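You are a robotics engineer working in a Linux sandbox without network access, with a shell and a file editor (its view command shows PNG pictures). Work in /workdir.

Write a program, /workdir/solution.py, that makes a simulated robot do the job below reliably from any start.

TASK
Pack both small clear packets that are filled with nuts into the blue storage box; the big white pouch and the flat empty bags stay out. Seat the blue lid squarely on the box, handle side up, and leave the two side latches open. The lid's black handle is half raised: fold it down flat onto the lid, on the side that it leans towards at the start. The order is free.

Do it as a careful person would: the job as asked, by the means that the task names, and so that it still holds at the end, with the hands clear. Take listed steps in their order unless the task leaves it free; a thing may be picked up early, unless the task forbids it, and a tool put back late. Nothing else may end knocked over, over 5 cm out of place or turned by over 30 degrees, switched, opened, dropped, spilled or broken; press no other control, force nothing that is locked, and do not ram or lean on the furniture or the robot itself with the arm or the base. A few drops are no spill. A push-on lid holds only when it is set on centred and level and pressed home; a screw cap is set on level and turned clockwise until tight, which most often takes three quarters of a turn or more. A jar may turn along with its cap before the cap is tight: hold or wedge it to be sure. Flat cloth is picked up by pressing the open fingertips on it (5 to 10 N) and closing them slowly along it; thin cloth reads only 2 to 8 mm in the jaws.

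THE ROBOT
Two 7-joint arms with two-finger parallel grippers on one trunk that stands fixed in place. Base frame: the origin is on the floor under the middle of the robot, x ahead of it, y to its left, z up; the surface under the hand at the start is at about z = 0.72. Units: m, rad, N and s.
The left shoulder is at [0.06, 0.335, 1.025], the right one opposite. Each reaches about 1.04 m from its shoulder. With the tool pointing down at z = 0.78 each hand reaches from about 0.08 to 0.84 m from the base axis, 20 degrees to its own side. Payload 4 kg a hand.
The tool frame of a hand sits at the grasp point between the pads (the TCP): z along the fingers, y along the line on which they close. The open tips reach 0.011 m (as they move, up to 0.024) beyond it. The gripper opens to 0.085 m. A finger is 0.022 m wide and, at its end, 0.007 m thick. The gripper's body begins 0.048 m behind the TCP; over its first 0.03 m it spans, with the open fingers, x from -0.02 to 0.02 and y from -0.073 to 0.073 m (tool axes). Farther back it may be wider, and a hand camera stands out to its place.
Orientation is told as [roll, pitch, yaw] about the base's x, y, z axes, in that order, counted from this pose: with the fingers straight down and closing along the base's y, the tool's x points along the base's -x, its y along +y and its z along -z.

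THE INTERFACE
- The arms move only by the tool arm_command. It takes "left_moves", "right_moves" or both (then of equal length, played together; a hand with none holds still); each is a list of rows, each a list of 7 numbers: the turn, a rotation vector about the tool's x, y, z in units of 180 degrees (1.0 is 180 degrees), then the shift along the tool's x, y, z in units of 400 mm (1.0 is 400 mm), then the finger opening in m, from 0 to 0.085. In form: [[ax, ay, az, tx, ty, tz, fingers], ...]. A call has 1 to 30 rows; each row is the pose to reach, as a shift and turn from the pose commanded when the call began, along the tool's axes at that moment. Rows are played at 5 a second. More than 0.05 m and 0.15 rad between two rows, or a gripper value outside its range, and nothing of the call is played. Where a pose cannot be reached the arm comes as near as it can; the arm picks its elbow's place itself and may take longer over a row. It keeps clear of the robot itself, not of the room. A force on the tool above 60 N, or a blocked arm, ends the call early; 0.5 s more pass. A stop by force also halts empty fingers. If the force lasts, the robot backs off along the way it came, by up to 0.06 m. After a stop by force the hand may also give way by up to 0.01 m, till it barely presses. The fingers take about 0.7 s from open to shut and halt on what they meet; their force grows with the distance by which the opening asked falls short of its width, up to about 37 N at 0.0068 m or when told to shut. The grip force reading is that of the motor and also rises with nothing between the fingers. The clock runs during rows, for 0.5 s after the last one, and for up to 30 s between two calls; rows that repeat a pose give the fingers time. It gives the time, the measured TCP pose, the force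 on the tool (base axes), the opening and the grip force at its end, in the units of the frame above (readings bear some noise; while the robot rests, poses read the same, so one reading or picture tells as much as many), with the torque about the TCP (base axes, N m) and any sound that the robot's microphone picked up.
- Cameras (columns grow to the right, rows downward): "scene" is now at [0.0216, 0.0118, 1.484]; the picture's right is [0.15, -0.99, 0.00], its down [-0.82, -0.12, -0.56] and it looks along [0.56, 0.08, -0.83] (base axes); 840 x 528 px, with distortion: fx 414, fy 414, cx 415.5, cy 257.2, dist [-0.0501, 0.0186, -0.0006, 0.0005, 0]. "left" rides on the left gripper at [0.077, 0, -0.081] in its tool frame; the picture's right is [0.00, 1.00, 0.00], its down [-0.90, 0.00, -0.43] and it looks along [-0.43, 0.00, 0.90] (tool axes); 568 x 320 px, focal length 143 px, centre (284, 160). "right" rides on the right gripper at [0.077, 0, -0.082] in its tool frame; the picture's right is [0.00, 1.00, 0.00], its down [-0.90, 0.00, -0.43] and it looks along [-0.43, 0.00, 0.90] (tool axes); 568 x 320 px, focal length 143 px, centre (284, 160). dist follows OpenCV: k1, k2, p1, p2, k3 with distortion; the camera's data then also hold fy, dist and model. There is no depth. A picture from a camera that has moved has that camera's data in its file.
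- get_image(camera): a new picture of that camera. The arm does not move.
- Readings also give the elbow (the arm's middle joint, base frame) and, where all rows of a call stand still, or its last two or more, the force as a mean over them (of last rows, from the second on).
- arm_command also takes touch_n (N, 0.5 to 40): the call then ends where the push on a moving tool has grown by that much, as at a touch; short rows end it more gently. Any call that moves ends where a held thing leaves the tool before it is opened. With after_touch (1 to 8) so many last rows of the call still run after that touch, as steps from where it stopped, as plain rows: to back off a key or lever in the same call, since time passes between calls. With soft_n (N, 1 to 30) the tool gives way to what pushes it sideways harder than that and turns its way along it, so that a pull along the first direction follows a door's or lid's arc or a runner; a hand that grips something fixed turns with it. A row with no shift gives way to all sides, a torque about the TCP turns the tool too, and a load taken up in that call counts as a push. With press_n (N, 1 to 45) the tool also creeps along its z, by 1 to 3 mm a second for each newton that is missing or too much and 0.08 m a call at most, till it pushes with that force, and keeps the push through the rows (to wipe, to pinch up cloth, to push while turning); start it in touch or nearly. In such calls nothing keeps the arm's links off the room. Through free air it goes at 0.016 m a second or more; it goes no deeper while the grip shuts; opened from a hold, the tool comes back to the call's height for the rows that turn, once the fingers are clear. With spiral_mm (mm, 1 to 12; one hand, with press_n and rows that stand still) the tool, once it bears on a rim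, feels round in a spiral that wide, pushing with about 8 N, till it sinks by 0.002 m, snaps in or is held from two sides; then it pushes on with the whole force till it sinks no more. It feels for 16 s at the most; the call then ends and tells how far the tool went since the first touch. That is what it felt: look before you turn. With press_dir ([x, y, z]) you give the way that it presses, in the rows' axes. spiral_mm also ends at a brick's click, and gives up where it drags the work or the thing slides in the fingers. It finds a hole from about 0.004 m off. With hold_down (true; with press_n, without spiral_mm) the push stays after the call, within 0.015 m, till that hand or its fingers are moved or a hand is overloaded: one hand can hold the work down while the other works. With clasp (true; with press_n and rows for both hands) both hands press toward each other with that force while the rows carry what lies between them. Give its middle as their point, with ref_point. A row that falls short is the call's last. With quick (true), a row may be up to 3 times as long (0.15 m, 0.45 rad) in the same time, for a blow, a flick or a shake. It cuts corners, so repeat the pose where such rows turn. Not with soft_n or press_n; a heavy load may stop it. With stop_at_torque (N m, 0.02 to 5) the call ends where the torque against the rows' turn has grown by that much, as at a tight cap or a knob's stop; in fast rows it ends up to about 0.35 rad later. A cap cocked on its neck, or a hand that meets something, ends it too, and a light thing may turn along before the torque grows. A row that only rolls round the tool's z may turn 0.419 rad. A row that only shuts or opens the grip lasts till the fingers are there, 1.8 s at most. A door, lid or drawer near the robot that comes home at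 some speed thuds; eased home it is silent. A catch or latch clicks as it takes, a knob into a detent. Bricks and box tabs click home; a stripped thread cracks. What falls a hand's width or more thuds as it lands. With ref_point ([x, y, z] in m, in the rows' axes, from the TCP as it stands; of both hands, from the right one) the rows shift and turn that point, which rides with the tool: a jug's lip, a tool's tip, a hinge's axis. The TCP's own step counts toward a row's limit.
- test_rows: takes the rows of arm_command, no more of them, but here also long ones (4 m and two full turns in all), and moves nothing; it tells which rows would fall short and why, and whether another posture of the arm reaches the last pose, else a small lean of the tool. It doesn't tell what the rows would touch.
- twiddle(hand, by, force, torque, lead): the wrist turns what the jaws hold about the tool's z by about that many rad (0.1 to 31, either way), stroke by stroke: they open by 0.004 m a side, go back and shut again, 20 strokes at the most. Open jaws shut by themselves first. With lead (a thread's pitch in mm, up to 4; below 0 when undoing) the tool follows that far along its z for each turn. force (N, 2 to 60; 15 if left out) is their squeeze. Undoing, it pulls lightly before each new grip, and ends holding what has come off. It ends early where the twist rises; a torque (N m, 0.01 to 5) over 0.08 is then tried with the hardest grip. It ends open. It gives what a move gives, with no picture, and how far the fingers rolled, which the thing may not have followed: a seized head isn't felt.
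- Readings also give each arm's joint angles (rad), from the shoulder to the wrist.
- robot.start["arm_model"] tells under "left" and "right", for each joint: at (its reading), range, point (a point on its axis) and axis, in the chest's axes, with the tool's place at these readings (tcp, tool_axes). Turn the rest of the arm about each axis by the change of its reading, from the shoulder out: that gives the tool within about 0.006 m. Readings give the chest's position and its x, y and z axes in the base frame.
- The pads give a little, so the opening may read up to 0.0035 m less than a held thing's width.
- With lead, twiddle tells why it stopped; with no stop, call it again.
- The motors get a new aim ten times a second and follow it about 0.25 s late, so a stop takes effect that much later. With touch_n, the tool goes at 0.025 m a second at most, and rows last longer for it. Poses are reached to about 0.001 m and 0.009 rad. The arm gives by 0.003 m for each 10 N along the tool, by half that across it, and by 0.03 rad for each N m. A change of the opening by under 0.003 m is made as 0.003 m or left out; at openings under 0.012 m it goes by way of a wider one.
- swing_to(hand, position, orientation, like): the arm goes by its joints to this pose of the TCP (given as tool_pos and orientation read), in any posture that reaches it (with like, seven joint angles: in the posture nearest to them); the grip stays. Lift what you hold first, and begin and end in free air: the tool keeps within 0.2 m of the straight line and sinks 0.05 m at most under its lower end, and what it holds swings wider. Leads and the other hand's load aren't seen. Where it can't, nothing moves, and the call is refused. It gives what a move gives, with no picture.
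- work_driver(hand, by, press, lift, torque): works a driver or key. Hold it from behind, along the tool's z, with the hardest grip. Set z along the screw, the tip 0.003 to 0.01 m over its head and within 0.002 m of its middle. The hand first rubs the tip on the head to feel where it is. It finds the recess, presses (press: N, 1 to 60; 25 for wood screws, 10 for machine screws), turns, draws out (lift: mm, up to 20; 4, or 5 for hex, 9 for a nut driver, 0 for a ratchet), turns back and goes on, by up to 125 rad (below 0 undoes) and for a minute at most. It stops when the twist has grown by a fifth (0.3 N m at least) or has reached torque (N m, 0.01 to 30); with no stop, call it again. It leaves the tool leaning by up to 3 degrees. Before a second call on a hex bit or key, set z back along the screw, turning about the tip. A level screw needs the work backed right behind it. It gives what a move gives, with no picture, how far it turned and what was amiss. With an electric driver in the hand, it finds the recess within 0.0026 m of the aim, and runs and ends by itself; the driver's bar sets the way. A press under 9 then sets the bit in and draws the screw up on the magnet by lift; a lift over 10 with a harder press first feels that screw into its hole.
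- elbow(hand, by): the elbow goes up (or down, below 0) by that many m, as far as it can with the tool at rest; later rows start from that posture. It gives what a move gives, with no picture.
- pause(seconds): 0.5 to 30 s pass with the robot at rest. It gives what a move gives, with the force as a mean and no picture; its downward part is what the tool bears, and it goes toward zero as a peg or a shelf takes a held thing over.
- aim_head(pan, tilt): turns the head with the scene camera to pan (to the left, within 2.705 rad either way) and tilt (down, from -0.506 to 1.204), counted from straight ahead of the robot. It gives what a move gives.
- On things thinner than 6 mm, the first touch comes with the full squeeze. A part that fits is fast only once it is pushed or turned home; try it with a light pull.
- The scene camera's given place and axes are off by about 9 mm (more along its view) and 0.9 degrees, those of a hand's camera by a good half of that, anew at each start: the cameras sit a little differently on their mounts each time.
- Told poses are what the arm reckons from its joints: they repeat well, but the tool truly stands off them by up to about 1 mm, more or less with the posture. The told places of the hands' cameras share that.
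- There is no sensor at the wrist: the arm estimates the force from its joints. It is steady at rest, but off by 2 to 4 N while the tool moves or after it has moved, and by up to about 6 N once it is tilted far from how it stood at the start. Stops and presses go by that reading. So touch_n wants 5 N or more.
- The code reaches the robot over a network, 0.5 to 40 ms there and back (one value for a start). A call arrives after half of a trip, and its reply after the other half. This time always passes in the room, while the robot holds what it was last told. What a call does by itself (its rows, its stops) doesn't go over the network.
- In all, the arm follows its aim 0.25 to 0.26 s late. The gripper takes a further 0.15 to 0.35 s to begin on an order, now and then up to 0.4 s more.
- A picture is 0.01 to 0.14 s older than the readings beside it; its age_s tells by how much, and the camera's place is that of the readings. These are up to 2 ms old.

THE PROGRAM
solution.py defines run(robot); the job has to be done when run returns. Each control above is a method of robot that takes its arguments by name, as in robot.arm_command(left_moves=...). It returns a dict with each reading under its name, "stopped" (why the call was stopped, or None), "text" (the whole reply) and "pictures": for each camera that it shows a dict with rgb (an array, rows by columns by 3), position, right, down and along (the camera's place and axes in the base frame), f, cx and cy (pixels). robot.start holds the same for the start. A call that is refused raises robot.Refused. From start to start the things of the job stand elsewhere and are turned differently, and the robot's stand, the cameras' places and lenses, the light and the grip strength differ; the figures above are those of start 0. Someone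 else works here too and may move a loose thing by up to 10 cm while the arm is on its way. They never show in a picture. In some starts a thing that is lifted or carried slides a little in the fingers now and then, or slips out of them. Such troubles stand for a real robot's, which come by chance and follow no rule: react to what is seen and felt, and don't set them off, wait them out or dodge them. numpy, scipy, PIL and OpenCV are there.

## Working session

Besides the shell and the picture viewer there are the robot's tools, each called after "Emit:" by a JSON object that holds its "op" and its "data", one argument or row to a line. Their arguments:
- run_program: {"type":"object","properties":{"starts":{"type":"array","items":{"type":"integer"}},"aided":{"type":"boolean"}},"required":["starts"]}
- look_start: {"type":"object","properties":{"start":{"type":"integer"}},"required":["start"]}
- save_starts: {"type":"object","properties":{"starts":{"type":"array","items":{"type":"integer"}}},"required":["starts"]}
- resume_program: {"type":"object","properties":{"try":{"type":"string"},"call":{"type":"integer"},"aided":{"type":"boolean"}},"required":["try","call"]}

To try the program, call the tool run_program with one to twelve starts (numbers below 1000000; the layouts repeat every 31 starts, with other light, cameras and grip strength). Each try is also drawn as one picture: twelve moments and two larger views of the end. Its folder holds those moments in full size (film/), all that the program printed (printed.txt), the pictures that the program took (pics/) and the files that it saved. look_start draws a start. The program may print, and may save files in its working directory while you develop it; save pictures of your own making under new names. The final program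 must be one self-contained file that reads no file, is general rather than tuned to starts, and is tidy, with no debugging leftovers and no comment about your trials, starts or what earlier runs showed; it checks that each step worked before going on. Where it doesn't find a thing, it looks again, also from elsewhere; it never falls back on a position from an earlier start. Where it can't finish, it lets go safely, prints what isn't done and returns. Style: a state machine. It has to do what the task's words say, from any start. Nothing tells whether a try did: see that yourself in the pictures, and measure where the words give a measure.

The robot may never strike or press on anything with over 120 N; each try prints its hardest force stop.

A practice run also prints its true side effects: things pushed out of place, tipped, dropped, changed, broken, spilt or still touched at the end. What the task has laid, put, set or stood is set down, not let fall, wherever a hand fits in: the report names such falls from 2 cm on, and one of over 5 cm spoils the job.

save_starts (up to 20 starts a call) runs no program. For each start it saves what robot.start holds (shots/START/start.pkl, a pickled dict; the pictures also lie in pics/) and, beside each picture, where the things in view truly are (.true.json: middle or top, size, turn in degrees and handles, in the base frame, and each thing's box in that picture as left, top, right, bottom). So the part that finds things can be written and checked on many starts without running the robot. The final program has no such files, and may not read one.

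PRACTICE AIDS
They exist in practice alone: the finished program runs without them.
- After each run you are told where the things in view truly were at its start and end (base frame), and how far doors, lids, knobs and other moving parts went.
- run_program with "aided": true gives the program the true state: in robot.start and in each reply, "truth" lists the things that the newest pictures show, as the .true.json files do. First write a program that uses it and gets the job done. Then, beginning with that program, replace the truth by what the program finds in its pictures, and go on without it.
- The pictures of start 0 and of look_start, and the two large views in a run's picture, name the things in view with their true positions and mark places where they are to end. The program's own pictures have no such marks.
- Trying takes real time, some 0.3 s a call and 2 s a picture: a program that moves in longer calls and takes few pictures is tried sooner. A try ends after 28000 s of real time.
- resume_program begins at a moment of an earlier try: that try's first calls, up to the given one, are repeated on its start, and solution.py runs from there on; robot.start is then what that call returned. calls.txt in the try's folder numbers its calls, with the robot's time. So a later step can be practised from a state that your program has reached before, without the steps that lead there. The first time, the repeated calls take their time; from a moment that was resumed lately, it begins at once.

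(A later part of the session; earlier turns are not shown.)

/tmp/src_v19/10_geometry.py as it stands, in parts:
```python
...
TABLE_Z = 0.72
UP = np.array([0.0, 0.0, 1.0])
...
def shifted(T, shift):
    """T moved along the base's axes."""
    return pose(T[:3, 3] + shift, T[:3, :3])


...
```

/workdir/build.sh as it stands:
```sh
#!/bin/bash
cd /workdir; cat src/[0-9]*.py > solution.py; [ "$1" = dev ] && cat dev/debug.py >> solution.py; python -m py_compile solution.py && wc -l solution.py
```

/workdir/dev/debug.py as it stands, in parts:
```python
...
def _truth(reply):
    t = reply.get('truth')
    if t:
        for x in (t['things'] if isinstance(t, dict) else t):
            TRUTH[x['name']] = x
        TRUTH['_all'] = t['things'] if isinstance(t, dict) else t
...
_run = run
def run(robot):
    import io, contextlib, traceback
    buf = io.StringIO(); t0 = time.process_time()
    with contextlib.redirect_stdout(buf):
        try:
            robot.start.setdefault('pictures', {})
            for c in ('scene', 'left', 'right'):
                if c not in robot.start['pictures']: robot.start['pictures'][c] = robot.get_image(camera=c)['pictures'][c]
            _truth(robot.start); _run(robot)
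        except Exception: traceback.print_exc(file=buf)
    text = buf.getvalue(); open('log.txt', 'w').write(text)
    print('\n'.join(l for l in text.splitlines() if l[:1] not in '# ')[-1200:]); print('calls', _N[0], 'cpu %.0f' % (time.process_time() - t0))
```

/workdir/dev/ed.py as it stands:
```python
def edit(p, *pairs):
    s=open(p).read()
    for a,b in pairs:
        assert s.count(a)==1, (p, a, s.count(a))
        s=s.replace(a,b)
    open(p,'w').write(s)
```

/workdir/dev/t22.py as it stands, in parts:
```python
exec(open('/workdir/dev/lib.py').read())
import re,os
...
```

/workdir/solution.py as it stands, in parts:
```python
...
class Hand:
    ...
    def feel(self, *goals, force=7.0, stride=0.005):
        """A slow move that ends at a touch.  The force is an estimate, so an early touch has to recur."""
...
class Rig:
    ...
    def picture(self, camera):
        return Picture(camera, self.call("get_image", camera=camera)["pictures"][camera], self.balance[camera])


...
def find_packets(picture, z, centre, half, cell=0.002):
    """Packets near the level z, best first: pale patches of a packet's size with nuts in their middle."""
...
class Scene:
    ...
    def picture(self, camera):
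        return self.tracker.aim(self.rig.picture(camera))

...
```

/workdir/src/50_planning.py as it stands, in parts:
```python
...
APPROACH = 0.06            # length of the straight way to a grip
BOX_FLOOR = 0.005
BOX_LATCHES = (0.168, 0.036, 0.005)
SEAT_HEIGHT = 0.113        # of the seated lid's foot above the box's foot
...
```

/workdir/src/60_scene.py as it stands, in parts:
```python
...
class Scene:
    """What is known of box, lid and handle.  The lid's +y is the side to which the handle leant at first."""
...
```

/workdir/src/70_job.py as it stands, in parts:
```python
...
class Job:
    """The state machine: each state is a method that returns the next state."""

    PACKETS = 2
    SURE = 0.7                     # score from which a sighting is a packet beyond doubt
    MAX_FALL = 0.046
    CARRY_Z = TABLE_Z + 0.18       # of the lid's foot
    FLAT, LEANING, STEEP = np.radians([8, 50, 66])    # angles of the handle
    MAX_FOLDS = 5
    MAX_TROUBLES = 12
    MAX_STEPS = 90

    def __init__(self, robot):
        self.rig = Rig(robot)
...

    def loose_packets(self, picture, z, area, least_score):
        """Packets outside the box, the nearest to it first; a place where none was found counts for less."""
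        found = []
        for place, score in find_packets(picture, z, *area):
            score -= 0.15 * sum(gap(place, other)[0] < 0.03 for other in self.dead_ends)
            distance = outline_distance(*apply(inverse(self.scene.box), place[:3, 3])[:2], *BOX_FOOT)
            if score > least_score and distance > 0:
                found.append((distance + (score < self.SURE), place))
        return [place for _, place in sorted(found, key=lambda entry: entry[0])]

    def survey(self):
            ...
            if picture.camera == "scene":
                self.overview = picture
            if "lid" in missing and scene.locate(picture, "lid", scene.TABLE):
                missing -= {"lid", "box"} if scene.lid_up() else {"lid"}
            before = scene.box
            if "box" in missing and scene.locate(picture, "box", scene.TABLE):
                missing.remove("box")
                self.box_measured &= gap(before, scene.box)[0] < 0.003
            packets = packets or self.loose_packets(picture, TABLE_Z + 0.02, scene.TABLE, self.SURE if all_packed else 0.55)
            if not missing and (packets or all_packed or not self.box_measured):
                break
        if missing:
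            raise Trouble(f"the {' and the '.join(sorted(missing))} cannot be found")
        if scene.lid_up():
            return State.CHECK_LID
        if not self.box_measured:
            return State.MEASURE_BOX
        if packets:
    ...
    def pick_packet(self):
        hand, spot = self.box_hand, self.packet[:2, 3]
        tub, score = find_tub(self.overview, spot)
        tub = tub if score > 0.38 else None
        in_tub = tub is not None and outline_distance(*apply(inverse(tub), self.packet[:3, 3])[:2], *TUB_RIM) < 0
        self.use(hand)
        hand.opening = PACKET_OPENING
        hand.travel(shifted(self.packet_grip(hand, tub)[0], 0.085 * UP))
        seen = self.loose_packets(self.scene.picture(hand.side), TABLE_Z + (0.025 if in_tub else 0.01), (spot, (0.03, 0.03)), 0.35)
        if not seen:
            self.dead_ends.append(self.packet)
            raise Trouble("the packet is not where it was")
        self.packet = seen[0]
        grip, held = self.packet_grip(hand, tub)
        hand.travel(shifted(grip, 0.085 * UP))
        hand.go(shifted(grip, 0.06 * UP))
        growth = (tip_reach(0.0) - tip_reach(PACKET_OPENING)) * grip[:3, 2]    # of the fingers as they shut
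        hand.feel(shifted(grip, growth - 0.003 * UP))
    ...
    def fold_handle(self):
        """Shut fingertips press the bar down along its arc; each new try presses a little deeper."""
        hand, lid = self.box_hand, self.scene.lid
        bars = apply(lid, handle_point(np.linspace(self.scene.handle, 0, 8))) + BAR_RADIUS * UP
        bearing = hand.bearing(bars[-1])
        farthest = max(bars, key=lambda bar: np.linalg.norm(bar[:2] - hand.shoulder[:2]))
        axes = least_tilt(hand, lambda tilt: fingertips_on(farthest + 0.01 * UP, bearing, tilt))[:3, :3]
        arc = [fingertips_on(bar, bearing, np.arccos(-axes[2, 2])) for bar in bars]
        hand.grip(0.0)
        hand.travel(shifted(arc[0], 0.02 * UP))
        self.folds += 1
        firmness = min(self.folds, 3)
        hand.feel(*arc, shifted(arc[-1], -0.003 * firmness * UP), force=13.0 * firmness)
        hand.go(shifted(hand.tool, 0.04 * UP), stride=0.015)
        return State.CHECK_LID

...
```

```bash
cd /workdir; for d in runs/024_* runs/025_*; do echo $d; grep -v " sup \|JOINTS" $d/log.txt | cut -c1-170; done
```

```text
runs/024_start29
#1 t=247 SURVEY handle None/77.8 []
   #3 find_packets [('(0.772 0.480 0.7400 y150.0 t0.0)', 0.39)]
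#3 t=251 CHECK_LID handle 77/77.8 []
#7 t=263 PICK_LID handle 79/77.8 []
   #7 find_tub ('(0.602 0.132 0.7200 y90.0 t0.0)', 0.78)
   plan left cost 0.34 grip (0.744 0.138 0.8951 y-90.5 t5.1) to (0.385 0.050 0.7200 y0.0 t0.0)
   #11 find_tub ('(0.602 0.132 0.7200 y90.0 t0.0)', 0.78)
   plan left cost 0.34 grip (0.744 0.138 0.8950 y-90.6 t5.1) to (0.385 0.050 0.7200 y0.0 t0.0)
   #15 left (0.744 0.138 0.8948 y-90.5 t5.1) F=[-0.7 -0.8  2.1] w=0.0300 g=0.0 stop=
   #16 left (0.744 0.138 0.8943 y-90.5 t5.1) F=[-0.1 -1.4  1.9] w=0.0092 g=36.1 stop=
   #17 left (0.743 0.137 0.9243 y-90.5 t5.1) F=[ 0.  -0.6 -0.2] w=0.0092 g=35.7 stop=
   #18 left (0.744 0.138 0.9575 y-90.5 t5.1) F=[-0.6 -0.8 -0.1] w=0.0092 g=35.7 stop=
#20 t=284 REST_LID handle 79/78.7 [[0.753, 0.173, 0.734], [0.756, 0.154, 0.752]]
   #21 left (0.386 0.058 0.9602 y179.7 t5.5) F=[ 1.8 -0.9  1. ] w=0.0092 g=36.0 stop=
   #24 left (0.384 0.059 0.8369 y179.7 t6.2) F=[-0.8 -2.2  0.6] w=0.0092 g=35.7 stop=
   #25 left (0.385 0.059 0.7811 y179.7 t6.0) F=[-1.6 -0.1  4.8] w=0.0092 g=35.8 stop=in row 13 (left hand): TOUCH; the commanded pose now lies on the row's line, as far a
#27 t=298 SURVEY handle 79/77.3 []
   #29 find_packets [('(0.774 0.488 0.7400 y150.0 t0.0)', 0.38)]
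#29 t=304 MEASURE_BOX handle 77/77.3 [[0.753, 0.173, 0.734], [0.756, 0.154, 0.752]]
#33 t=314 SURVEY handle 77/77.3 [[0.753, 0.173, 0.734], [0.756, 0.154, 0.752]]
   #35 find_packets [('(0.770 0.486 0.7400 y150.0 t0.0)', 0.4)]
   #37 find_packets [('(0.772 0.486 0.7400 y150.0 t0.0)', 0.33)]
   #39 find_packets [('(0.746 0.174 0.7400 y75.0 t0.0)', 0.6), ('(0.746 0.500 0.7400 y120.0 t0.0)', 0.53)]
   #42 find_packets [('(0.248 0.292 0.7400 y90.0 t0.0)', 0.4)]
   #44 find_packets [('(0.752 0.168 0.7400 y142.5 t0.0)', 0.81)]
SURVEY: a packet cannot be found
#45 t=352 RECOVER handle 77/77.3 [[0.753, 0.173, 0.734], [0.756, 0.154, 0.752]]
#45 t=352 SURVEY handle 77/77.3 [[0.753, 0.173, 0.734], [0.756, 0.154, 0.752]]
   #46 find_packets [('(0.770 0.486 0.7400 y150.0 t0.0)', 0.4)]
   #48 find_packets [('(0.770 0.486 0.7400 y150.0 t0.0)', 0.33)]
   #50 find_packets [('(0.746 0.174 0.7400 y75.0 t0.0)', 0.63), ('(0.744 0.498 0.7400 y120.0 t0.0)', 0.53)]
   #53 find_packets [('(0.248 0.286 0.7400 y90.0 t0.0)', 0.46)]
   #55 find_packets [('(0.752 0.168 0.7400 y142.5 t0.0)', 0.83)]
SURVEY: a packet cannot be found
#56 t=384 RECOVER handle 77/77.3 [[0.753, 0.173, 0.734], [0.756, 0.154, 0.752]]
#56 t=384 SURVEY handle 77/77.3 [[0.753, 0.173, 0.734], [0.756, 0.154, 0.752]]
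   #57 find_packets [('(0.770 0.486 0.7400 y150.0 t0.0)', 0.39)]
   #59 find_packets [('(0.770 0.486 0.7400 y150.0 t0.0)', 0.35)]
   #61 find_packets [('(0.746 0.174 0.7400 y75.0 t0.0)', 0.68), ('(0.744 0.500 0.7400 y120.0 t0.0)', 0.53)]
   #64 find_packets [('(0.248 0.298 0.7400 y90.0 t0.0)', 0.44)]
   #66 find_packets [('(0.750 0.160 0.7400 y157.5 t0.0)', 0.83), ('(0.272 0.320 0.7400 y90.0 t0.0)', 0.37)]
SURVEY: a packet cannot be found
#67 t=415 RECOVER handle 77/77.3 [[0.753, 0.173, 0.734], [0.756, 0.154, 0.752]]
#67 t=415 SURVEY handle 77/77.3 [[0.753, 0.173, 0.734], [0.756, 0.154, 0.752]]
   #68 find_packets [('(0.770 0.486 0.7400 y150.0 t0.0)', 0.39)]
   #70 find_packets [('(0.770 0.486 0.7400 y150.0 t0.0)', 0.35)]
   #72 find_packets [('(0.746 0.174 0.7400 y75.0 t0.0)', 0.59), ('(0.746 0.498 0.7400 y120.0 t0.0)', 0.54)]
   #75 find_packets [('(0.248 0.292 0.7400 y90.0 t0.0)', 0.48)]
   #77 find_packets [('(0.752 0.168 0.7400 y142.5 t0.0)', 0.83)]
SURVEY: a packet cannot be found
#78 t=446 RECOVER handle 77/77.3 [[0.753, 0.173, 0.734], [0.756, 0.154, 0.752]]
#78 t=446 SURVEY handle 77/77.3 [[0.753, 0.173, 0.734], [0.756, 0.154, 0.752]]
   #79 find_packets [('(0.770 0.486 0.7400 y150.0 t0.0)', 0.39)]
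   #81 find_packets [('(0.772 0.486 0.7400 y150.0 t0.0)', 0.34), ('(0.234 0.500 0.7400 y0.0 t0.0)', 0.34)]
   #83 find_packets [('(0.756 0.156 0.7400 y165.0 t0.0)', 0.57), ('(0.746 0.498 0.7400 y120.0 t0.0)', 0.54)]
   #86 find_packets [('(0.242 0.286 0.7400 y105.0 t0.0)', 0.45)]
   #88 find_packets [('(0.752 0.168 0.7400 y142.5 t0.0)', 0.81)]
SURVEY: a packet cannot be found
#89 t=478 RECOVER handle 77/77.3 [[0.753, 0.173, 0.734], [0.756, 0.154, 0.752]]
#89 t=478 SURVEY handle 77/77.3 [[0.753, 0.173, 0.734], [0.756, 0.154, 0.752]]
   #90 find_packets [('(0.770 0.486 0.7400 y150.0 t0.0)', 0.39)]
   #92 find_packets [('(0.770 0.486 0.7400 y150.0 t0.0)', 0.34)]
   #94 find_packets [('(0.746 0.174 0.7400 y75.0 t0.0)', 0.6), ('(0.744 0.500 0.7400 y120.0 t0.0)', 0.53)]
SWING #96 left [-1.38  0.44 -1.03  1.64  0.39  1.27  0.77] -> [-0.69  0.27 -0.03  1.66  0.    1.22  1.15] None
   #98 find_packets [('(0.242 0.286 0.7400 y105.0 t0.0)', 0.46)]
   #100 find_packets [('(0.752 0.168 0.7400 y142.5 t0.0)', 0.83), ('(0.272 0.330 0.7400 y90.0 t0.0)', 0.32)]
SURVEY: a packet cannot be found
#101 t=513 RECOVER handle 77/77.3 [[0.753, 0.173, 0.734], [0.756, 0.154, 0.752]]
#101 t=513 SURVEY handle 77/77.3 [[0.753, 0.173, 0.734], [0.756, 0.154, 0.752]]
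   #102 find_packets [('(0.770 0.486 0.7400 y150.0 t0.0)', 0.39)]
   #104 find_packets [('(0.772 0.486 0.7400 y150.0 t0.0)', 0.34)]
   #106 find_packets [('(0.746 0.174 0.7400 y75.0 t0.0)', 0.57), ('(0.744 0.500 0.7400 y120.0 t0.0)', 0.53)]
   #109 find_packets [('(0.248 0.296 0.7400 y90.0 t0.0)', 0.42)]
   #111 find_packets [('(0.752 0.168 0.7400 y142.5 t0.0)', 0.82)]
SURVEY: a packet cannot be found
#112 t=544 RECOVER handle 77/77.3 [[0.753, 0.173, 0.734], [0.756, 0.154, 0.752]]
#112 t=544 SURVEY handle 77/77.3 [[0.753, 0.173, 0.734], [0.756, 0.154, 0.752]]
   #113 find_packets [('(0.770 0.486 0.7400 y150.0 t0.0)', 0.39)]
   #115 find_packets [('(0.770 0.486 0.7400 y150.0 t0.0)', 0.36)]
   #117 find_packets [('(0.746 0.174 0.7400 y75.0 t0.0)', 0.65), ('(0.744 0.498 0.7400 y120.0 t0.0)', 0.54)]
   #120 find_packets [('(0.248 0.288 0.7400 y90.0 t0.0)', 0.47)]
   #122 find_packets [('(0.752 0.168 0.7400 y142.5 t0.0)', 0.81)]
SWING #124 right [-1.38  0.44 -1.02  1.66  0.38  1.26  0.78] -> [-0.69  0.27 -0.04  1.66  0.02  1.21  1.14] None
SURVEY: a packet cannot be found
#124 t=579 RECOVER handle 77/77.3 [[0.753, 0.173, 0.734], [0.756, 0.154, 0.752]]
#124 t=579 SURVEY handle 77/77.3 [[0.753, 0.173, 0.734], [0.756, 0.154, 0.752]]
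   #125 find_packets [('(0.770 0.486 0.7400 y150.0 t0.0)', 0.39)]
   #127 find_packets [('(0.770 0.486 0.7400 y150.0 t0.0)', 0.34)]
   #129 find_packets [('(0.746 0.174 0.7400 y75.0 t0.0)', 0.63), ('(0.744 0.498 0.7400 y120.0 t0.0)', 0.54)]
   #132 find_packets [('(0.246 0.296 0.7400 y97.5 t0.0)', 0.43)]
   #134 find_packets [('(0.752 0.168 0.7400 y142.5 t0.0)', 0.82)]
SURVEY: a packet cannot be found
#135 t=610 RECOVER handle 77/77.3 [[0.753, 0.173, 0.734], [0.756, 0.154, 0.752]]
#135 t=610 SURVEY handle 77/77.3 [[0.753, 0.173, 0.734], [0.756, 0.154, 0.752]]
   #136 find_packets [('(0.770 0.486 0.7400 y150.0 t0.0)', 0.39)]
   #138 find_packets [('(0.770 0.486 0.7400 y150.0 t0.0)', 0.35)]
   #140 find_packets [('(0.746 0.174 0.7400 y75.0 t0.0)', 0.68), ('(0.744 0.498 0.7400 y120.0 t0.0)', 0.54)]
   #143 find_packets [('(0.248 0.304 0.7400 y90.0 t0.0)', 0.45)]
   #145 find_packets [('(0.752 0.168 0.7400 y142.5 t0.0)', 0.82)]
SURVEY: a packet cannot be found
#146 t=640 RECOVER handle 78/77.3 [[0.753, 0.173, 0.734], [0.756, 0.154, 0.752]]
#146 t=640 SURVEY handle 78/77.3 [[0.753, 0.173, 0.734], [0.756, 0.154, 0.752]]
   #147 find_packets [('(0.770 0.486 0.7400 y150.0 t0.0)', 0.39)]
   #149 find_packets [('(0.770 0.486 0.7400 y150.0 t0.0)', 0.35)]
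   #151 find_packets [('(0.746 0.174 0.7400 y75.0 t0.0)', 0.63), ('(0.744 0.498 0.7400 y120.0 t0.0)', 0.54)]
   #154 find_packets [('(0.248 0.298 0.7400 y90.0 t0.0)', 0.45)]
   #156 find_packets [('(0.752 0.168 0.7400 y142.5 t0.0)', 0.83)]
SURVEY: a packet cannot be found
#157 t=671 RECOVER handle 77/77.3 [[0.753, 0.173, 0.734], [0.756, 0.154, 0.752]]
#157 t=671 SURVEY handle 77/77.3 [[0.753, 0.173, 0.734], [0.756, 0.154, 0.752]]
   #158 find_packets [('(0.770 0.486 0.7400 y150.0 t0.0)', 0.39)]
   #160 find_packets [('(0.770 0.486 0.7400 y150.0 t0.0)', 0.33)]
   #162 find_packets [('(0.746 0.174 0.7400 y75.0 t0.0)', 0.6), ('(0.744 0.498 0.7400 y120.0 t0.0)', 0.53)]
   #165 find_packets [('(0.246 0.290 0.7400 y97.5 t0.0)', 0.51)]
   #167 find_packets [('(0.752 0.168 0.7400 y142.5 t0.0)', 0.83)]
SURVEY: a packet cannot be found
#168 t=703 RECOVER handle 78/77.3 [[0.753, 0.173, 0.734], [0.756, 0.154, 0.752]]
#168 t=703 SURVEY handle 78/77.3 [[0.753, 0.173, 0.734], [0.756, 0.154, 0.752]]
   #169 find_packets [('(0.770 0.486 0.7400 y150.0 t0.0)', 0.39)]
   #171 find_packets [('(0.770 0.486 0.7400 y150.0 t0.0)', 0.35)]
   #173 find_packets [('(0.756 0.156 0.7400 y165.0 t0.0)', 0.6), ('(0.744 0.498 0.7400 y120.0 t0.0)', 0.54)]
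   #176 find_packets [('(0.248 0.290 0.7400 y90.0 t0.0)', 0.49)]
   #178 find_packets [('(0.752 0.168 0.7400 y135.0 t0.0)', 0.82)]
SURVEY: a packet cannot be found
#179 t=735 GIVE_UP handle 78/77.3 [[0.753, 0.173, 0.734], [0.756, 0.154, 0.752]]
Not done: 2 packet(s) not packed, lid not seated, handle not folded
runs/025_start44
#1 t=244 SURVEY handle None/93.2 []
SWING #4 right [ 1.56 -0.65  1.67  1.69  0.66  1.42  0.5 ] -> [-0.69  0.27 -0.03  1.66  0.01  1.21  1.14] None
   #5 find_packets []
#5 t=258 CHECK_LID handle 86/93.2 []
#9 t=272 PICK_LID handle 85/93.2 []
   #9 find_tub ('(0.590 0.258 0.7200 y90.0 t0.0)', 0.85)
   plan left cost 0.39 grip (0.780 0.163 0.9023 y-90.5 t10.1) to (0.375 0.110 0.7200 y0.0 t0.0)
   #13 find_tub ('(0.590 0.258 0.7200 y90.0 t0.0)', 0.85)
   plan left cost 0.39 grip (0.779 0.163 0.9021 y-90.5 t10.1) to (0.375 0.110 0.7200 y0.0 t0.0)
   #17 left (0.779 0.162 0.9022 y-90.5 t9.9) F=[0.4 0.1 0.5] w=0.0299 g=0.0 stop=
   #18 left (0.779 0.163 0.9025 y-90.5 t10.1) F=[ 1.3 -0.7 -0.2] w=0.0097 g=39.9 stop=
   #19 left (0.779 0.162 0.9325 y-90.5 t10.1) F=[-0.1  0.6 -1.8] w=0.0097 g=40.0 stop=
   #20 left (0.777 0.163 0.9589 y-90.5 t10.1) F=[ 0.5 -0.3 -0.8] w=0.0097 g=40.4 stop=
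#22 t=293 REST_LID handle 86/94.2 [[0.774, 0.145, 0.751]]
   #23 left (0.375 0.111 0.9611 y-0.5 t10.1) F=[ 1.7  1.1 -1.5] w=0.0097 g=39.5 stop=
   #26 left (0.374 0.111 0.8394 y-0.5 t10.1) F=[1.1 0.3 0.5] w=0.0097 g=39.8 stop=
   #27 left (0.375 0.111 0.7902 y-0.5 t10.2) F=[0.3 1.1 1. ] w=0.0097 g=39.8 stop=in row 13 (left hand): TOUCH; the commanded pose now lies on the row's line, as far alon
#29 t=308 SURVEY handle 86/93.8 []
   #31 find_packets []
#31 t=312 MEASURE_BOX handle 87/93.8 [[0.774, 0.145, 0.751]]
#35 t=323 SURVEY handle 87/93.8 [[0.774, 0.164, 0.734], [0.774, 0.145, 0.751]]
   #37 find_packets []
   #39 find_packets []
   #41 find_packets [('(0.776 0.152 0.7400 y165.0 t0.0)', 0.8), ('(0.692 -0.034 0.7400 y45.0 t0.0)', 0.31)]
   #44 find_packets [('(0.248 0.286 0.7400 y90.0 t0.0)', 0.56)]
#44 t=348 PICK_PACKET handle 87/93.8 [[0.774, 0.164, 0.734], [0.774, 0.145, 0.751]]
   #44 find_tub ('(0.330 0.144 0.7200 y0.0 t0.0)', 0.44)
   #47 find_packets [('(0.226 0.298 0.7300 y37.5 t0.0)', 0.32)]
PICK_PACKET: the packet is not where it was
#47 t=361 RECOVER handle 87/93.8 [[0.774, 0.145, 0.751]]
#47 t=361 SURVEY handle 87/93.8 [[0.774, 0.145, 0.751]]
   #49 find_packets []
   #51 find_packets []
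   #53 find_packets [('(0.774 0.160 0.7400 y150.0 t0.0)', 0.77)]
   #56 find_packets [('(0.248 0.284 0.7400 y90.0 t0.0)', 0.57)]
   #58 find_packets [('(0.782 0.174 0.7400 y157.5 t0.0)', 0.9)]
SURVEY: a packet cannot be found
#59 t=399 RECOVER handle 87/93.8 [[0.774, 0.164, 0.734], [0.774, 0.145, 0.751]]
#59 t=399 SURVEY handle 87/93.8 [[0.774, 0.164, 0.734], [0.774, 0.145, 0.751]]
   #60 find_packets []
   #62 find_packets []
   #64 find_packets [('(0.774 0.160 0.7400 y150.0 t0.0)', 0.8)]
   #67 find_packets [('(0.248 0.284 0.7400 y90.0 t0.0)', 0.58)]
   #69 find_packets [('(0.780 0.174 0.7400 y157.5 t0.0)', 0.91)]
SURVEY: a packet cannot be found
#70 t=432 RECOVER handle 87/93.8 [[0.774, 0.164, 0.734], [0.774, 0.145, 0.751]]
#70 t=432 SURVEY handle 87/93.8 [[0.774, 0.164, 0.734], [0.774, 0.145, 0.751]]
   #71 find_packets []
   #73 find_packets []
   #75 find_packets [('(0.774 0.160 0.7400 y150.0 t0.0)', 0.82)]
   #78 find_packets [('(0.248 0.286 0.7400 y90.0 t0.0)', 0.53)]
   #80 find_packets [('(0.782 0.174 0.7400 y157.5 t0.0)', 0.9)]
SURVEY: a packet cannot be found
#81 t=464 RECOVER handle 87/93.8 [[0.774, 0.164, 0.734], [0.774, 0.145, 0.751]]
#81 t=464 SURVEY handle 87/93.8 [[0.774, 0.164, 0.734], [0.774, 0.145, 0.751]]
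   #82 find_packets []
   #84 find_packets []
   #86 find_packets [('(0.774 0.160 0.7400 y150.0 t0.0)', 0.77)]
   #89 find_packets [('(0.248 0.286 0.7400 y90.0 t0.0)', 0.53)]
   #91 find_packets [('(0.780 0.174 0.7400 y157.5 t0.0)', 0.9)]
SURVEY: a packet cannot be found
#92 t=495 RECOVER handle 87/93.8 [[0.774, 0.164, 0.734], [0.774, 0.145, 0.751]]
#92 t=495 SURVEY handle 87/93.8 [[0.774, 0.164, 0.734], [0.774, 0.145, 0.751]]
   #93 find_packets []
   #95 find_packets []
   #97 find_packets [('(0.772 0.160 0.7400 y150.0 t0.0)', 0.79)]
   #100 find_packets [('(0.248 0.282 0.7400 y90.0 t0.0)', 0.59)]
   #102 find_packets [('(0.782 0.174 0.7400 y157.5 t0.0)', 0.9)]
SURVEY: a packet cannot be found
#103 t=527 RECOVER handle 88/93.8 [[0.774, 0.164, 0.734], [0.774, 0.145, 0.751]]
#103 t=527 SURVEY handle 88/93.8 [[0.774, 0.164, 0.734], [0.774, 0.145, 0.751]]
   #104 find_packets []
   #106 find_packets []
   #108 find_packets [('(0.774 0.160 0.7400 y150.0 t0.0)', 0.78)]
   #111 find_packets [('(0.248 0.292 0.7400 y90.0 t0.0)', 0.43)]
   #113 find_packets [('(0.782 0.174 0.7400 y157.5 t0.0)', 0.91)]
SURVEY: a packet cannot be found
#114 t=559 RECOVER handle 88/93.8 [[0.774, 0.164, 0.734], [0.774, 0.145, 0.751]]
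#114 t=559 SURVEY handle 88/93.8 [[0.774, 0.164, 0.734], [0.774, 0.145, 0.751]]
   #115 find_packets []
   #117 find_packets []
   #119 find_packets [('(0.776 0.152 0.7400 y165.0 t0.0)', 0.78)]
   #122 find_packets [('(0.248 0.286 0.7400 y90.0 t0.0)', 0.53)]
   #124 find_packets [('(0.780 0.174 0.7400 y157.5 t0.0)', 0.89)]
SURVEY: a packet cannot be found
#125 t=592 RECOVER handle 87/93.8 [[0.774, 0.164, 0.734], [0.774, 0.145, 0.751]]
#125 t=592 SURVEY handle 87/93.8 [[0.774, 0.164, 0.734], [0.774, 0.145, 0.751]]
   #126 find_packets []
   #128 find_packets []
   #130 find_packets [('(0.776 0.152 0.7400 y165.0 t0.0)', 0.8)]
   #133 find_packets [('(0.246 0.286 0.7400 y90.0 t0.0)', 0.55)]
   #135 find_packets [('(0.782 0.176 0.7400 y157.5 t0.0)', 0.9)]
SURVEY: a packet cannot be found
#136 t=624 RECOVER handle 87/93.8 [[0.774, 0.164, 0.734], [0.774, 0.145, 0.751]]
#136 t=624 SURVEY handle 87/93.8 [[0.774, 0.164, 0.734], [0.774, 0.145, 0.751]]
   #137 find_packets []
   #139 find_packets []
   #141 find_packets [('(0.774 0.160 0.7400 y150.0 t0.0)', 0.82)]
   #144 find_packets [('(0.248 0.284 0.7400 y90.0 t0.0)', 0.56)]
   #146 find_packets [('(0.782 0.174 0.7400 y157.5 t0.0)', 0.89)]
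SWING #148 right [-1.37  0.44 -1.01  1.64  0.38  1.28  0.77] -> [-0.69  0.27 -0.03  1.66  0.    1.21  1.15] None
SURVEY: a packet cannot be found
#148 t=659 RECOVER handle 87/93.8 [[0.774, 0.164, 0.734], [0.774, 0.145, 0.751]]
#148 t=659 SURVEY handle 87/93.8 [[0.774, 0.164, 0.734], [0.774, 0.145, 0.751]]
   #149 find_packets []
   #151 find_packets []
   #153 find_packets [('(0.774 0.160 0.7400 y150.0 t0.0)', 0.8)]
SWING #155 left [-1.36  0.45 -1.02  1.64  0.39  1.28  0.77] -> [-0.7   0.27 -0.05  1.66  0.01  1.22  1.14] None
   #157 find_packets [('(0.248 0.286 0.7400 y90.0 t0.0)', 0.59)]
   #159 find_packets [('(0.782 0.174 0.7400 y157.5 t0.0)', 0.89)]
SURVEY: a packet cannot be found
#160 t=693 RECOVER handle 87/93.8 [[0.774, 0.164, 0.734], [0.774, 0.145, 0.751]]
#160 t=693 SURVEY handle 87/93.8 [[0.774, 0.164, 0.734], [0.774, 0.145, 0.751]]
   #161 find_packets []
   #163 find_packets []
   #165 find_packets [('(0.776 0.148 0.7400 y172.5 t0.0)', 0.85)]
   #168 find_packets [('(0.248 0.284 0.7400 y90.0 t0.0)', 0.57)]
   #170 find_packets [('(0.782 0.174 0.7400 y157.5 t0.0)', 0.91)]
SURVEY: a packet cannot be found
#171 t=724 RECOVER handle 87/93.8 [[0.774, 0.164, 0.734], [0.774, 0.145, 0.751]]
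#171 t=724 SURVEY handle 87/93.8 [[0.774, 0.164, 0.734], [0.774, 0.145, 0.751]]
   #172 find_packets []
   #174 find_packets []
   #176 find_packets [('(0.774 0.160 0.7400 y150.0 t0.0)', 0.83)]
   #179 find_packets [('(0.248 0.284 0.7400 y90.0 t0.0)', 0.55)]
   #181 find_packets [('(0.782 0.174 0.7400 y157.5 t0.0)', 0.89)]
SURVEY: a packet cannot be found
#182 t=754 GIVE_UP handle 87/93.8 [[0.774, 0.164, 0.734], [0.774, 0.145, 0.751]]
Not done: 2 packet(s) not packed, lid not seated, handle not folded
```

```bash
cd /workdir; python - <<'EOF'
import sys; sys.path.insert(0,'/workdir/dev')
from ed import edit
edit('dev/debug.py',("            _truth(robot.start); _run(robot)\n","""            if robot.start['t'] > 100: Scene.lid_seated = lambda s: True; Job.MAX_TROUBLES = 2
            _truth(robot.start); _run(robot)
"""))
import glob,re,os
close=[];surv=[];false=[]
for f in sorted(glob.glob('runs/0*/log.txt')):
    n=int(f[5:8])
    if n<14 or n>21: continue
    state=None
    for l in open(f):
        m=re.match(r'#\d+ t=\d+ (\w+) handle \S+ (.*)',l)
        if m: state=m[1]; truth=eval(m[2]); continue
        if 'find_packets' in l:
            c=[(float(a),float(b),float(s)) for a,b,s in re.findall(r"\('\((\S+) (\S+) [^']*', ([\d.]+)\)",l)]
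            if state=='PICK_PACKET': close.append((max([x[2] for x in c],default=0),f[5:-8]))
            else:
                for x,y,s in c:
                    ok=any(abs(t[0]-x)<0.04 and abs(t[1]-y)<0.04 for t in truth)
                    (surv if ok else false).append((s,round(x,2),round(y,2),f[5:-8]))
print(sorted(close)[:14],len(close)); print([s for s in sorted(surv) if s[1]<0.7][:8],len(surv)); print(sorted(false)[::-1][:12])
EOF
./build.sh dev
```

```text
[(0.69, '021_start22'), (0.7, '021_start25'), (0.71, '014_start6'), (0.71, '015_start18'), (0.71, '015_start6'), (0.71, '016_start46'), (0.71, '016_start47'), (0.72, '015_start12'), (0.72, '016_start40'), (0.72, '019_start6'), (0.73, '014_start5'), (0.73, '015_start3'), (0.73, '015_start5'), (0.73, '016_start38')] 82
[(0.74, 0.62, 0.14, '021_start21'), (0.76, 0.59, 0.25, '019_start44'), (0.76, 0.6, 0.14, '021_start21'), (0.76, 0.61, 0.24, '016_start44'), (0.76, 0.61, 0.24, '019_start44'), (0.77, 0.59, 0.25, '016_start44'), (0.77, 0.66, 0.14, '014_start27'), (0.77, 0.66, 0.14, '015_start27')] 232
[(0.42, 0.82, 0.49, '015_start3'), (0.42, 0.81, 0.48, '015_start3'), (0.41, 0.82, 0.49, '015_start3'), (0.41, 0.81, 0.48, '015_start3'), (0.41, 0.77, 0.49, '016_start32'), (0.41, 0.77, 0.49, '016_start32'), (0.41, 0.77, 0.44, '015_start12'), (0.4, 0.82, 0.49, '021_start28'), (0.4, 0.82, 0.49, '015_start3'), (0.4, 0.78, 0.43, '015_start12'), (0.4, 0.77, 0.49, '016_start32'), (0.4, 0.77, 0.49, '016_start32')]
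1454 solution.py
```

Emit:
{"op": "resume_program", "data": {
  "try": "021_start29",
  "call": 112,
  "aided": true
}}

```text
start 29: the program ran to its end; ended at 306 s after 32 calls; force stops 0; side effects: none; picture: runs/026_start29/film.png
truly, at the start (base frame, m): nut packet middle [0.601, 0.139, 0.75], turned -90.0 degrees; storage box middle [0.751, 0.139, 0.78], turned -90.0 degrees; nut packet middle [0.341, 0.245, 0.73], turned 36.0 degrees; storage box lid middle [0.755, -0.11, 0.73], turned 0.0 degrees; storage box handle middle [0.755, -0.094, 0.759], turned to 54.8 degrees (shut 0.0, open 180.0); small zip bag middle [0.535, -0.148, 0.722]; small zip bag middle [0.53, -0.258, 0.722]; torn zip bag middle [0.625, -0.258, 0.722]; small zip bag middle [0.532, -0.368, 0.722]
truly, at the end (base frame, m): storage box middle [0.751, 0.139, 0.78], turned -90.0 degrees; storage box lid middle [0.752, 0.138, 0.843], turned 90.0 degrees; storage box handle middle [0.725, 0.138, 0.85], turned to 1.6 degrees (shut 0.0, open 180.0); flour scoop middle [0.55, -0.63, 0.736], turned -86.0 degrees; kitchen scale tare button middle [0.624, -0.515, 0.739], slid to -0.0 (shut 0.0, open 0.002); small zip bag middle [0.532, -0.368, 0.722]; small zip bag middle [0.522, 0.334, 0.722]; nut pouch middle [0.688, 0.532, 0.736]; bowl middle [0.644, 0.353, 0.756], turned -90.0 degrees; spoon middle [0.646, 0.32, 0.769], turned 94.0 degrees; kitchen scale middle [0.71, -0.46, 0.729], turned -90.0 degrees
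truly, parts that move: storage box handle turns from 0 (shut) to 180 (open) degrees: 54.8 at the start, 1.6 to 77.8 on the way, 1.6 at the end; left box latch turns from 0 (shut) to 80 (open) degrees: 80 at the start, 80 to 80 on the way, 80 at the end; right box latch turns from 0 (shut) to 80 (open) degrees: 80 at the start, 80 to 80 on the way, 80 at the end; kitchen scale tare button slides from 0 (shut) to 2 (open) mm: -0 at the start, -0 to -0 on the way, -0 at the end

calls 29 cpu 4
```

Emit:
{"op": "resume_program", "data": {
  "try": "016_start44",
  "call": 118,
  "aided": true
}}

```text
start 44: the program ran to its end; ended at 330 s after 44 calls; force stops 0; side effects: none; picture: runs/027_start44/film.png
truly, at the start (base frame, m): nut packet middle [0.601, 0.239, 0.75], turned -90.0 degrees; storage box middle [0.751, 0.239, 0.78], turned -90.0 degrees; nut packet middle [0.475, 0.142, 0.73], turned 6.0 degrees; storage box lid middle [0.929, -0.07, 0.73], turned 140.0 degrees; storage box handle middle [0.919, -0.082, 0.759], turned to 54.8 degrees (shut 0.0, open 180.0); clear tub middle [0.601, 0.239, 0.747], turned -90.0 degrees; small zip bag middle [0.53, -0.158, 0.722]; small zip bag middle [0.535, -0.048, 0.722]; small zip bag middle [0.522, 0.434, 0.722]; left box latch middle [0.751, 0.372, 0.82], turned to 80.0 degrees (shut 0.0, open 80.0); spoon middle [0.646, 0.42, 0.769], turned 94.0 degrees; small zip bag middle [0.532, -0.268, 0.722]; bowl middle [0.644, 0.453, 0.756], turned -90.0 degrees; torn zip bag middle [0.625, -0.158, 0.722]; right box latch middle [0.751, 0.105, 0.82], turned to 80.0 degrees (shut 0.0, open 80.0)
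truly, at the end (base frame, m): storage box middle [0.779, 0.162, 0.78], turned -90.0 degrees; storage box lid middle [0.776, 0.162, 0.843], turned 90.0 degrees; storage box handle middle [0.803, 0.163, 0.853], turned to 172.7 degrees (shut 0.0, open 180.0); flour scoop middle [0.55, -0.53, 0.736], turned -86.0 degrees; small zip bag middle [0.522, 0.434, 0.722]; bowl middle [0.644, 0.453, 0.756], turned -90.0 degrees; spoon middle [0.646, 0.42, 0.769], turned 94.0 degrees; kitchen scale tare button middle [0.624, -0.415, 0.739], slid to -0.0 (shut 0.0, open 0.002); nut pouch middle [0.688, 0.632, 0.736]; small zip bag middle [0.532, -0.268, 0.722]
truly, parts that move: storage box handle turns from 0 (shut) to 180 (open) degrees: 54.8 at the start, 54.8 to 172.7 on the way, 172.7 at the end; left box latch turns from 0 (shut) to 80 (open) degrees: 80 at the start, 80 to 80 on the way, 80 at the end; right box latch turns from 0 (shut) to 80 (open) degrees: 80 at the start, 80 to 80 on the way, 80 at the end; kitchen scale tare button slides from 0 (shut) to 2 (open) mm: -0 at the start, -0 to -0 on the way, -0 at the end
SWING #4 right [ 1.56 -0.65  1.67  1.69  0.66  1.42  0.5 ] -> [-0.66  0.27  0.01  1.66  0.    1.21  1.16] None
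calls 41 cpu 5
```

```bash
cd /workdir; for d in runs/026_* runs/027_*; do echo $d; grep -v " sup \|JOINTS\|find_p" $d/log.txt | cut -c1-130 | head -24; done
```

```text
runs/026_start29
#1 t=247 SURVEY handle None/77.8 []
#3 t=251 CHECK_LID handle 77/77.8 []
#7 t=263 LEAN_HANDLE handle 79/77.8 []
   #10 left (0.744 0.138 0.8951 y-91.1 t9.8) F=[0.3 0.1 1.7] w=0.0300 g=0.1 stop=
   #12 left (0.728 0.139 0.8874 y-91.1 t9.6) F=[ 0.5 -0.3  0.9] w=0.0148 g=0.1 stop=
#14 t=276 CHECK_LID handle 79/56.0 []
#18 t=282 FOLD_HANDLE handle 57/56.0 []
   #19 left (0.712 0.134 0.9697 y13.1 t4.7) F=[-1.2 -0.8  1. ] w=0.0000 g=28.5 stop=
   #20 left (0.731 0.138 0.9334 y-16.8 t2.7) F=[-0.8 -1.6  1.8] w=0.0000 g=28.1 stop=
   #21 left (0.714 0.138 0.8790 y-16.7 t2.7) F=[-0.6 -0.9  1.7] w=0.0000 g=27.8 stop=
   #22 left (0.714 0.138 0.9198 y-16.8 t2.7) F=[ 0.7 -1.5  1.2] w=0.0000 g=28.0 stop=
#22 t=292 CHECK_LID handle 57/1.6 []
runs/027_start44
#1 t=244 SURVEY handle None/93.2 []
SWING #4 right [ 1.56 -0.65  1.67  1.69  0.66  1.42  0.5 ] -> [-0.66  0.27  0.01  1.66  0.    1.21  1.16] None
#5 t=258 CHECK_LID handle 87/93.2 []
#9 t=271 LEAN_HANDLE handle 85/93.2 []
   #12 left (0.779 0.164 0.9026 y-92.4 t20.0) F=[ 1.1 -1.1  1. ] w=0.0299 g=0.1 stop=
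   #14 left (0.799 0.164 0.8938 y-91.9 t20.1) F=[ 0.6 -0.7 -0.8] w=0.0148 g=0.1 stop=
#16 t=284 CHECK_LID handle 85/125.0 []
#20 t=290 FOLD_HANDLE handle 54/125.0 []
   #21 left (0.737 0.157 0.9751 y16.0 t6.9) F=[ 1.2 -1.1  0.3] w=0.0000 g=32.0 stop=
   #22 left (0.799 0.163 0.9402 y-12.6 t15.2) F=[ 0.3 -0.4  0.4] w=0.0000 g=31.8 stop=
   #23 left (0.814 0.163 0.8866 y-12.7 t15.1) F=[ 1.5 -0.7  0.3] w=0.0000 g=32.2 stop=
   #24 left (0.814 0.163 0.9267 y-12.7 t15.1) F=[ 2.4 -0.3 -0.9] w=0.0000 g=32.0 stop=
#24 t=299 CHECK_LID handle 54/170.0 []
#30 t=308 FOLD_HANDLE handle 12/170.0 []
   #31 left (0.732 0.158 0.9743 y15.9 t7.3) F=[-1.  -0.4 -0.8] w=0.0000 g=24.0 stop=
   #32 left (0.808 0.163 0.9161 y-13.1 t15.0) F=[ 1.1 -1.5  0. ] w=0.0000 g=24.1 stop=
   #33 left (0.809 0.163 0.8827 y-12.9 t15.1) F=[ 0.9 -0.1  0.7] w=0.0000 g=24.0 stop=
   #34 left (0.809 0.163 0.9225 y-12.9 t15.1) F=[1.  0.7 0.3] w=0.0000 g=24.5 stop=
#34 t=317 CHECK_LID handle 12/172.7 []
```

```bash
cd /workdir; cat > /tmp/e4.py <<'EOF'
import sys,re; sys.path.insert(0,'/workdir/dev')
from ed import edit
edit('src/70_job.py',
("""    SURE = 0.7                     # score from which a sighting is a packet beyond doubt
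""","""    POSSIBLE, LIKELY, SURE = 0.45, 0.62, 0.7    # scores of a packet's sighting
"""),
("""            packets = packets or self.loose_packets(picture, TABLE_Z + 0.02, scene.TABLE, self.SURE if all_packed else 0.55)
""","""            packets = packets or self.loose_packets(picture, 0.02, scene.TABLE, self.SURE if all_packed else self.LIKELY)
"""),
("""        seen = self.loose_packets(self.scene.picture(hand.side), TABLE_Z + (0.025 if in_tub else 0.01), (spot, (0.03, 0.03)), 0.35)
""","""        picture = self.scene.picture(hand.side)
        seen = self.loose_packets(picture, 0.025 if in_tub else 0.01, (spot, (0.03, 0.03)), self.POSSIBLE)
"""),
("def loose_packets(self, picture, z, area, least_score):","def loose_packets(self, picture, height, area, least_score):"),
("find_packets(picture, z, *area):","find_packets(picture, TABLE_Z + height, *area):"),
('''each new try presses a little deeper."""''','''each new attempt presses more firmly."""'''),
("""        firmness = min(self.folds, 3)
        hand.feel(*arc, shifted(arc[-1], -0.003 * firmness * UP), force=13.0 * firmness)
""","""        force = 12.0 * min(self.folds, 3)
        hand.feel(*arc, shifted(arc[-1], -(0.003 + ARM_GIVE * force) * UP), force=force)
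"""))
edit('src/50_planning.py',("BOX_FLOOR = 0.005\n","ARM_GIVE = 0.0003          # m for each newton\nBOX_FLOOR = 0.005\n"))
s=open('src/10_geometry.py').read()
doc='''"""Packs the two nut packets into the blue box, seats the lid on it and folds the lid's handle flat.

The job is a state machine (class Job):

    SURVEY -> MEASURE_BOX -> SURVEY
    SURVEY -> PICK_PACKET -> PACK_PACKET -> CHECK_BOX -> SURVEY        for each packet
    SURVEY -> PICK_LID -> REST_LID -> SURVEY                           if no grip suits both ends of the way
    SURVEY -> PICK_LID -> SEAT_LID -> CHECK_LID
    CHECK_LID -> LEAN_HANDLE or FOLD_HANDLE -> CHECK_LID -> DONE

A step whose check fails raises Trouble; RECOVER then sets down what is held and looks at the table anew.
Box and lid are found by their blue outlines, the packets by the nuts behind their film.
"""

'''
open('src/10_geometry.py','w').write(doc+s)
EOF
python /tmp/e4.py; ./build.sh; python -m pyflakes solution.py 2>&1 | head; python - <<'EOF'
import re,ast
s=open('/workdir/solution.py').read(); t=ast.parse(s)
names=set()
for n in ast.walk(t):
    if isinstance(n,(ast.FunctionDef,ast.ClassDef)): names.add(n.name)
    if isinstance(n,ast.Name) and isinstance(n.ctx,ast.Store): names.add(n.id)
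    if isinstance(n,ast.Attribute) and isinstance(n.ctx,ast.Store): names.add(n.attr)
    if isinstance(n,ast.arg): names.add(n.arg)
print([n for n in names if len(re.findall(r'\b'+n+r'\b',s))<2])
print([(i+1,len(l)) for i,l in enumerate(s.splitlines()) if len(l)>125])
EOF
./build.sh dev
```

```text
1392 solution.py
python3.13: No module named pyflakes
['recover', 'lean_handle', 'seat_lid', 'rest_lid', 'survey', 'pack_packet', 'measure_box', 'pick_lid', 'tilt_of', 'fold_handle', 'check_box', 'give_up', 'check_lid', 'pick_packet']
[(747, 127)]
1470 solution.py
```

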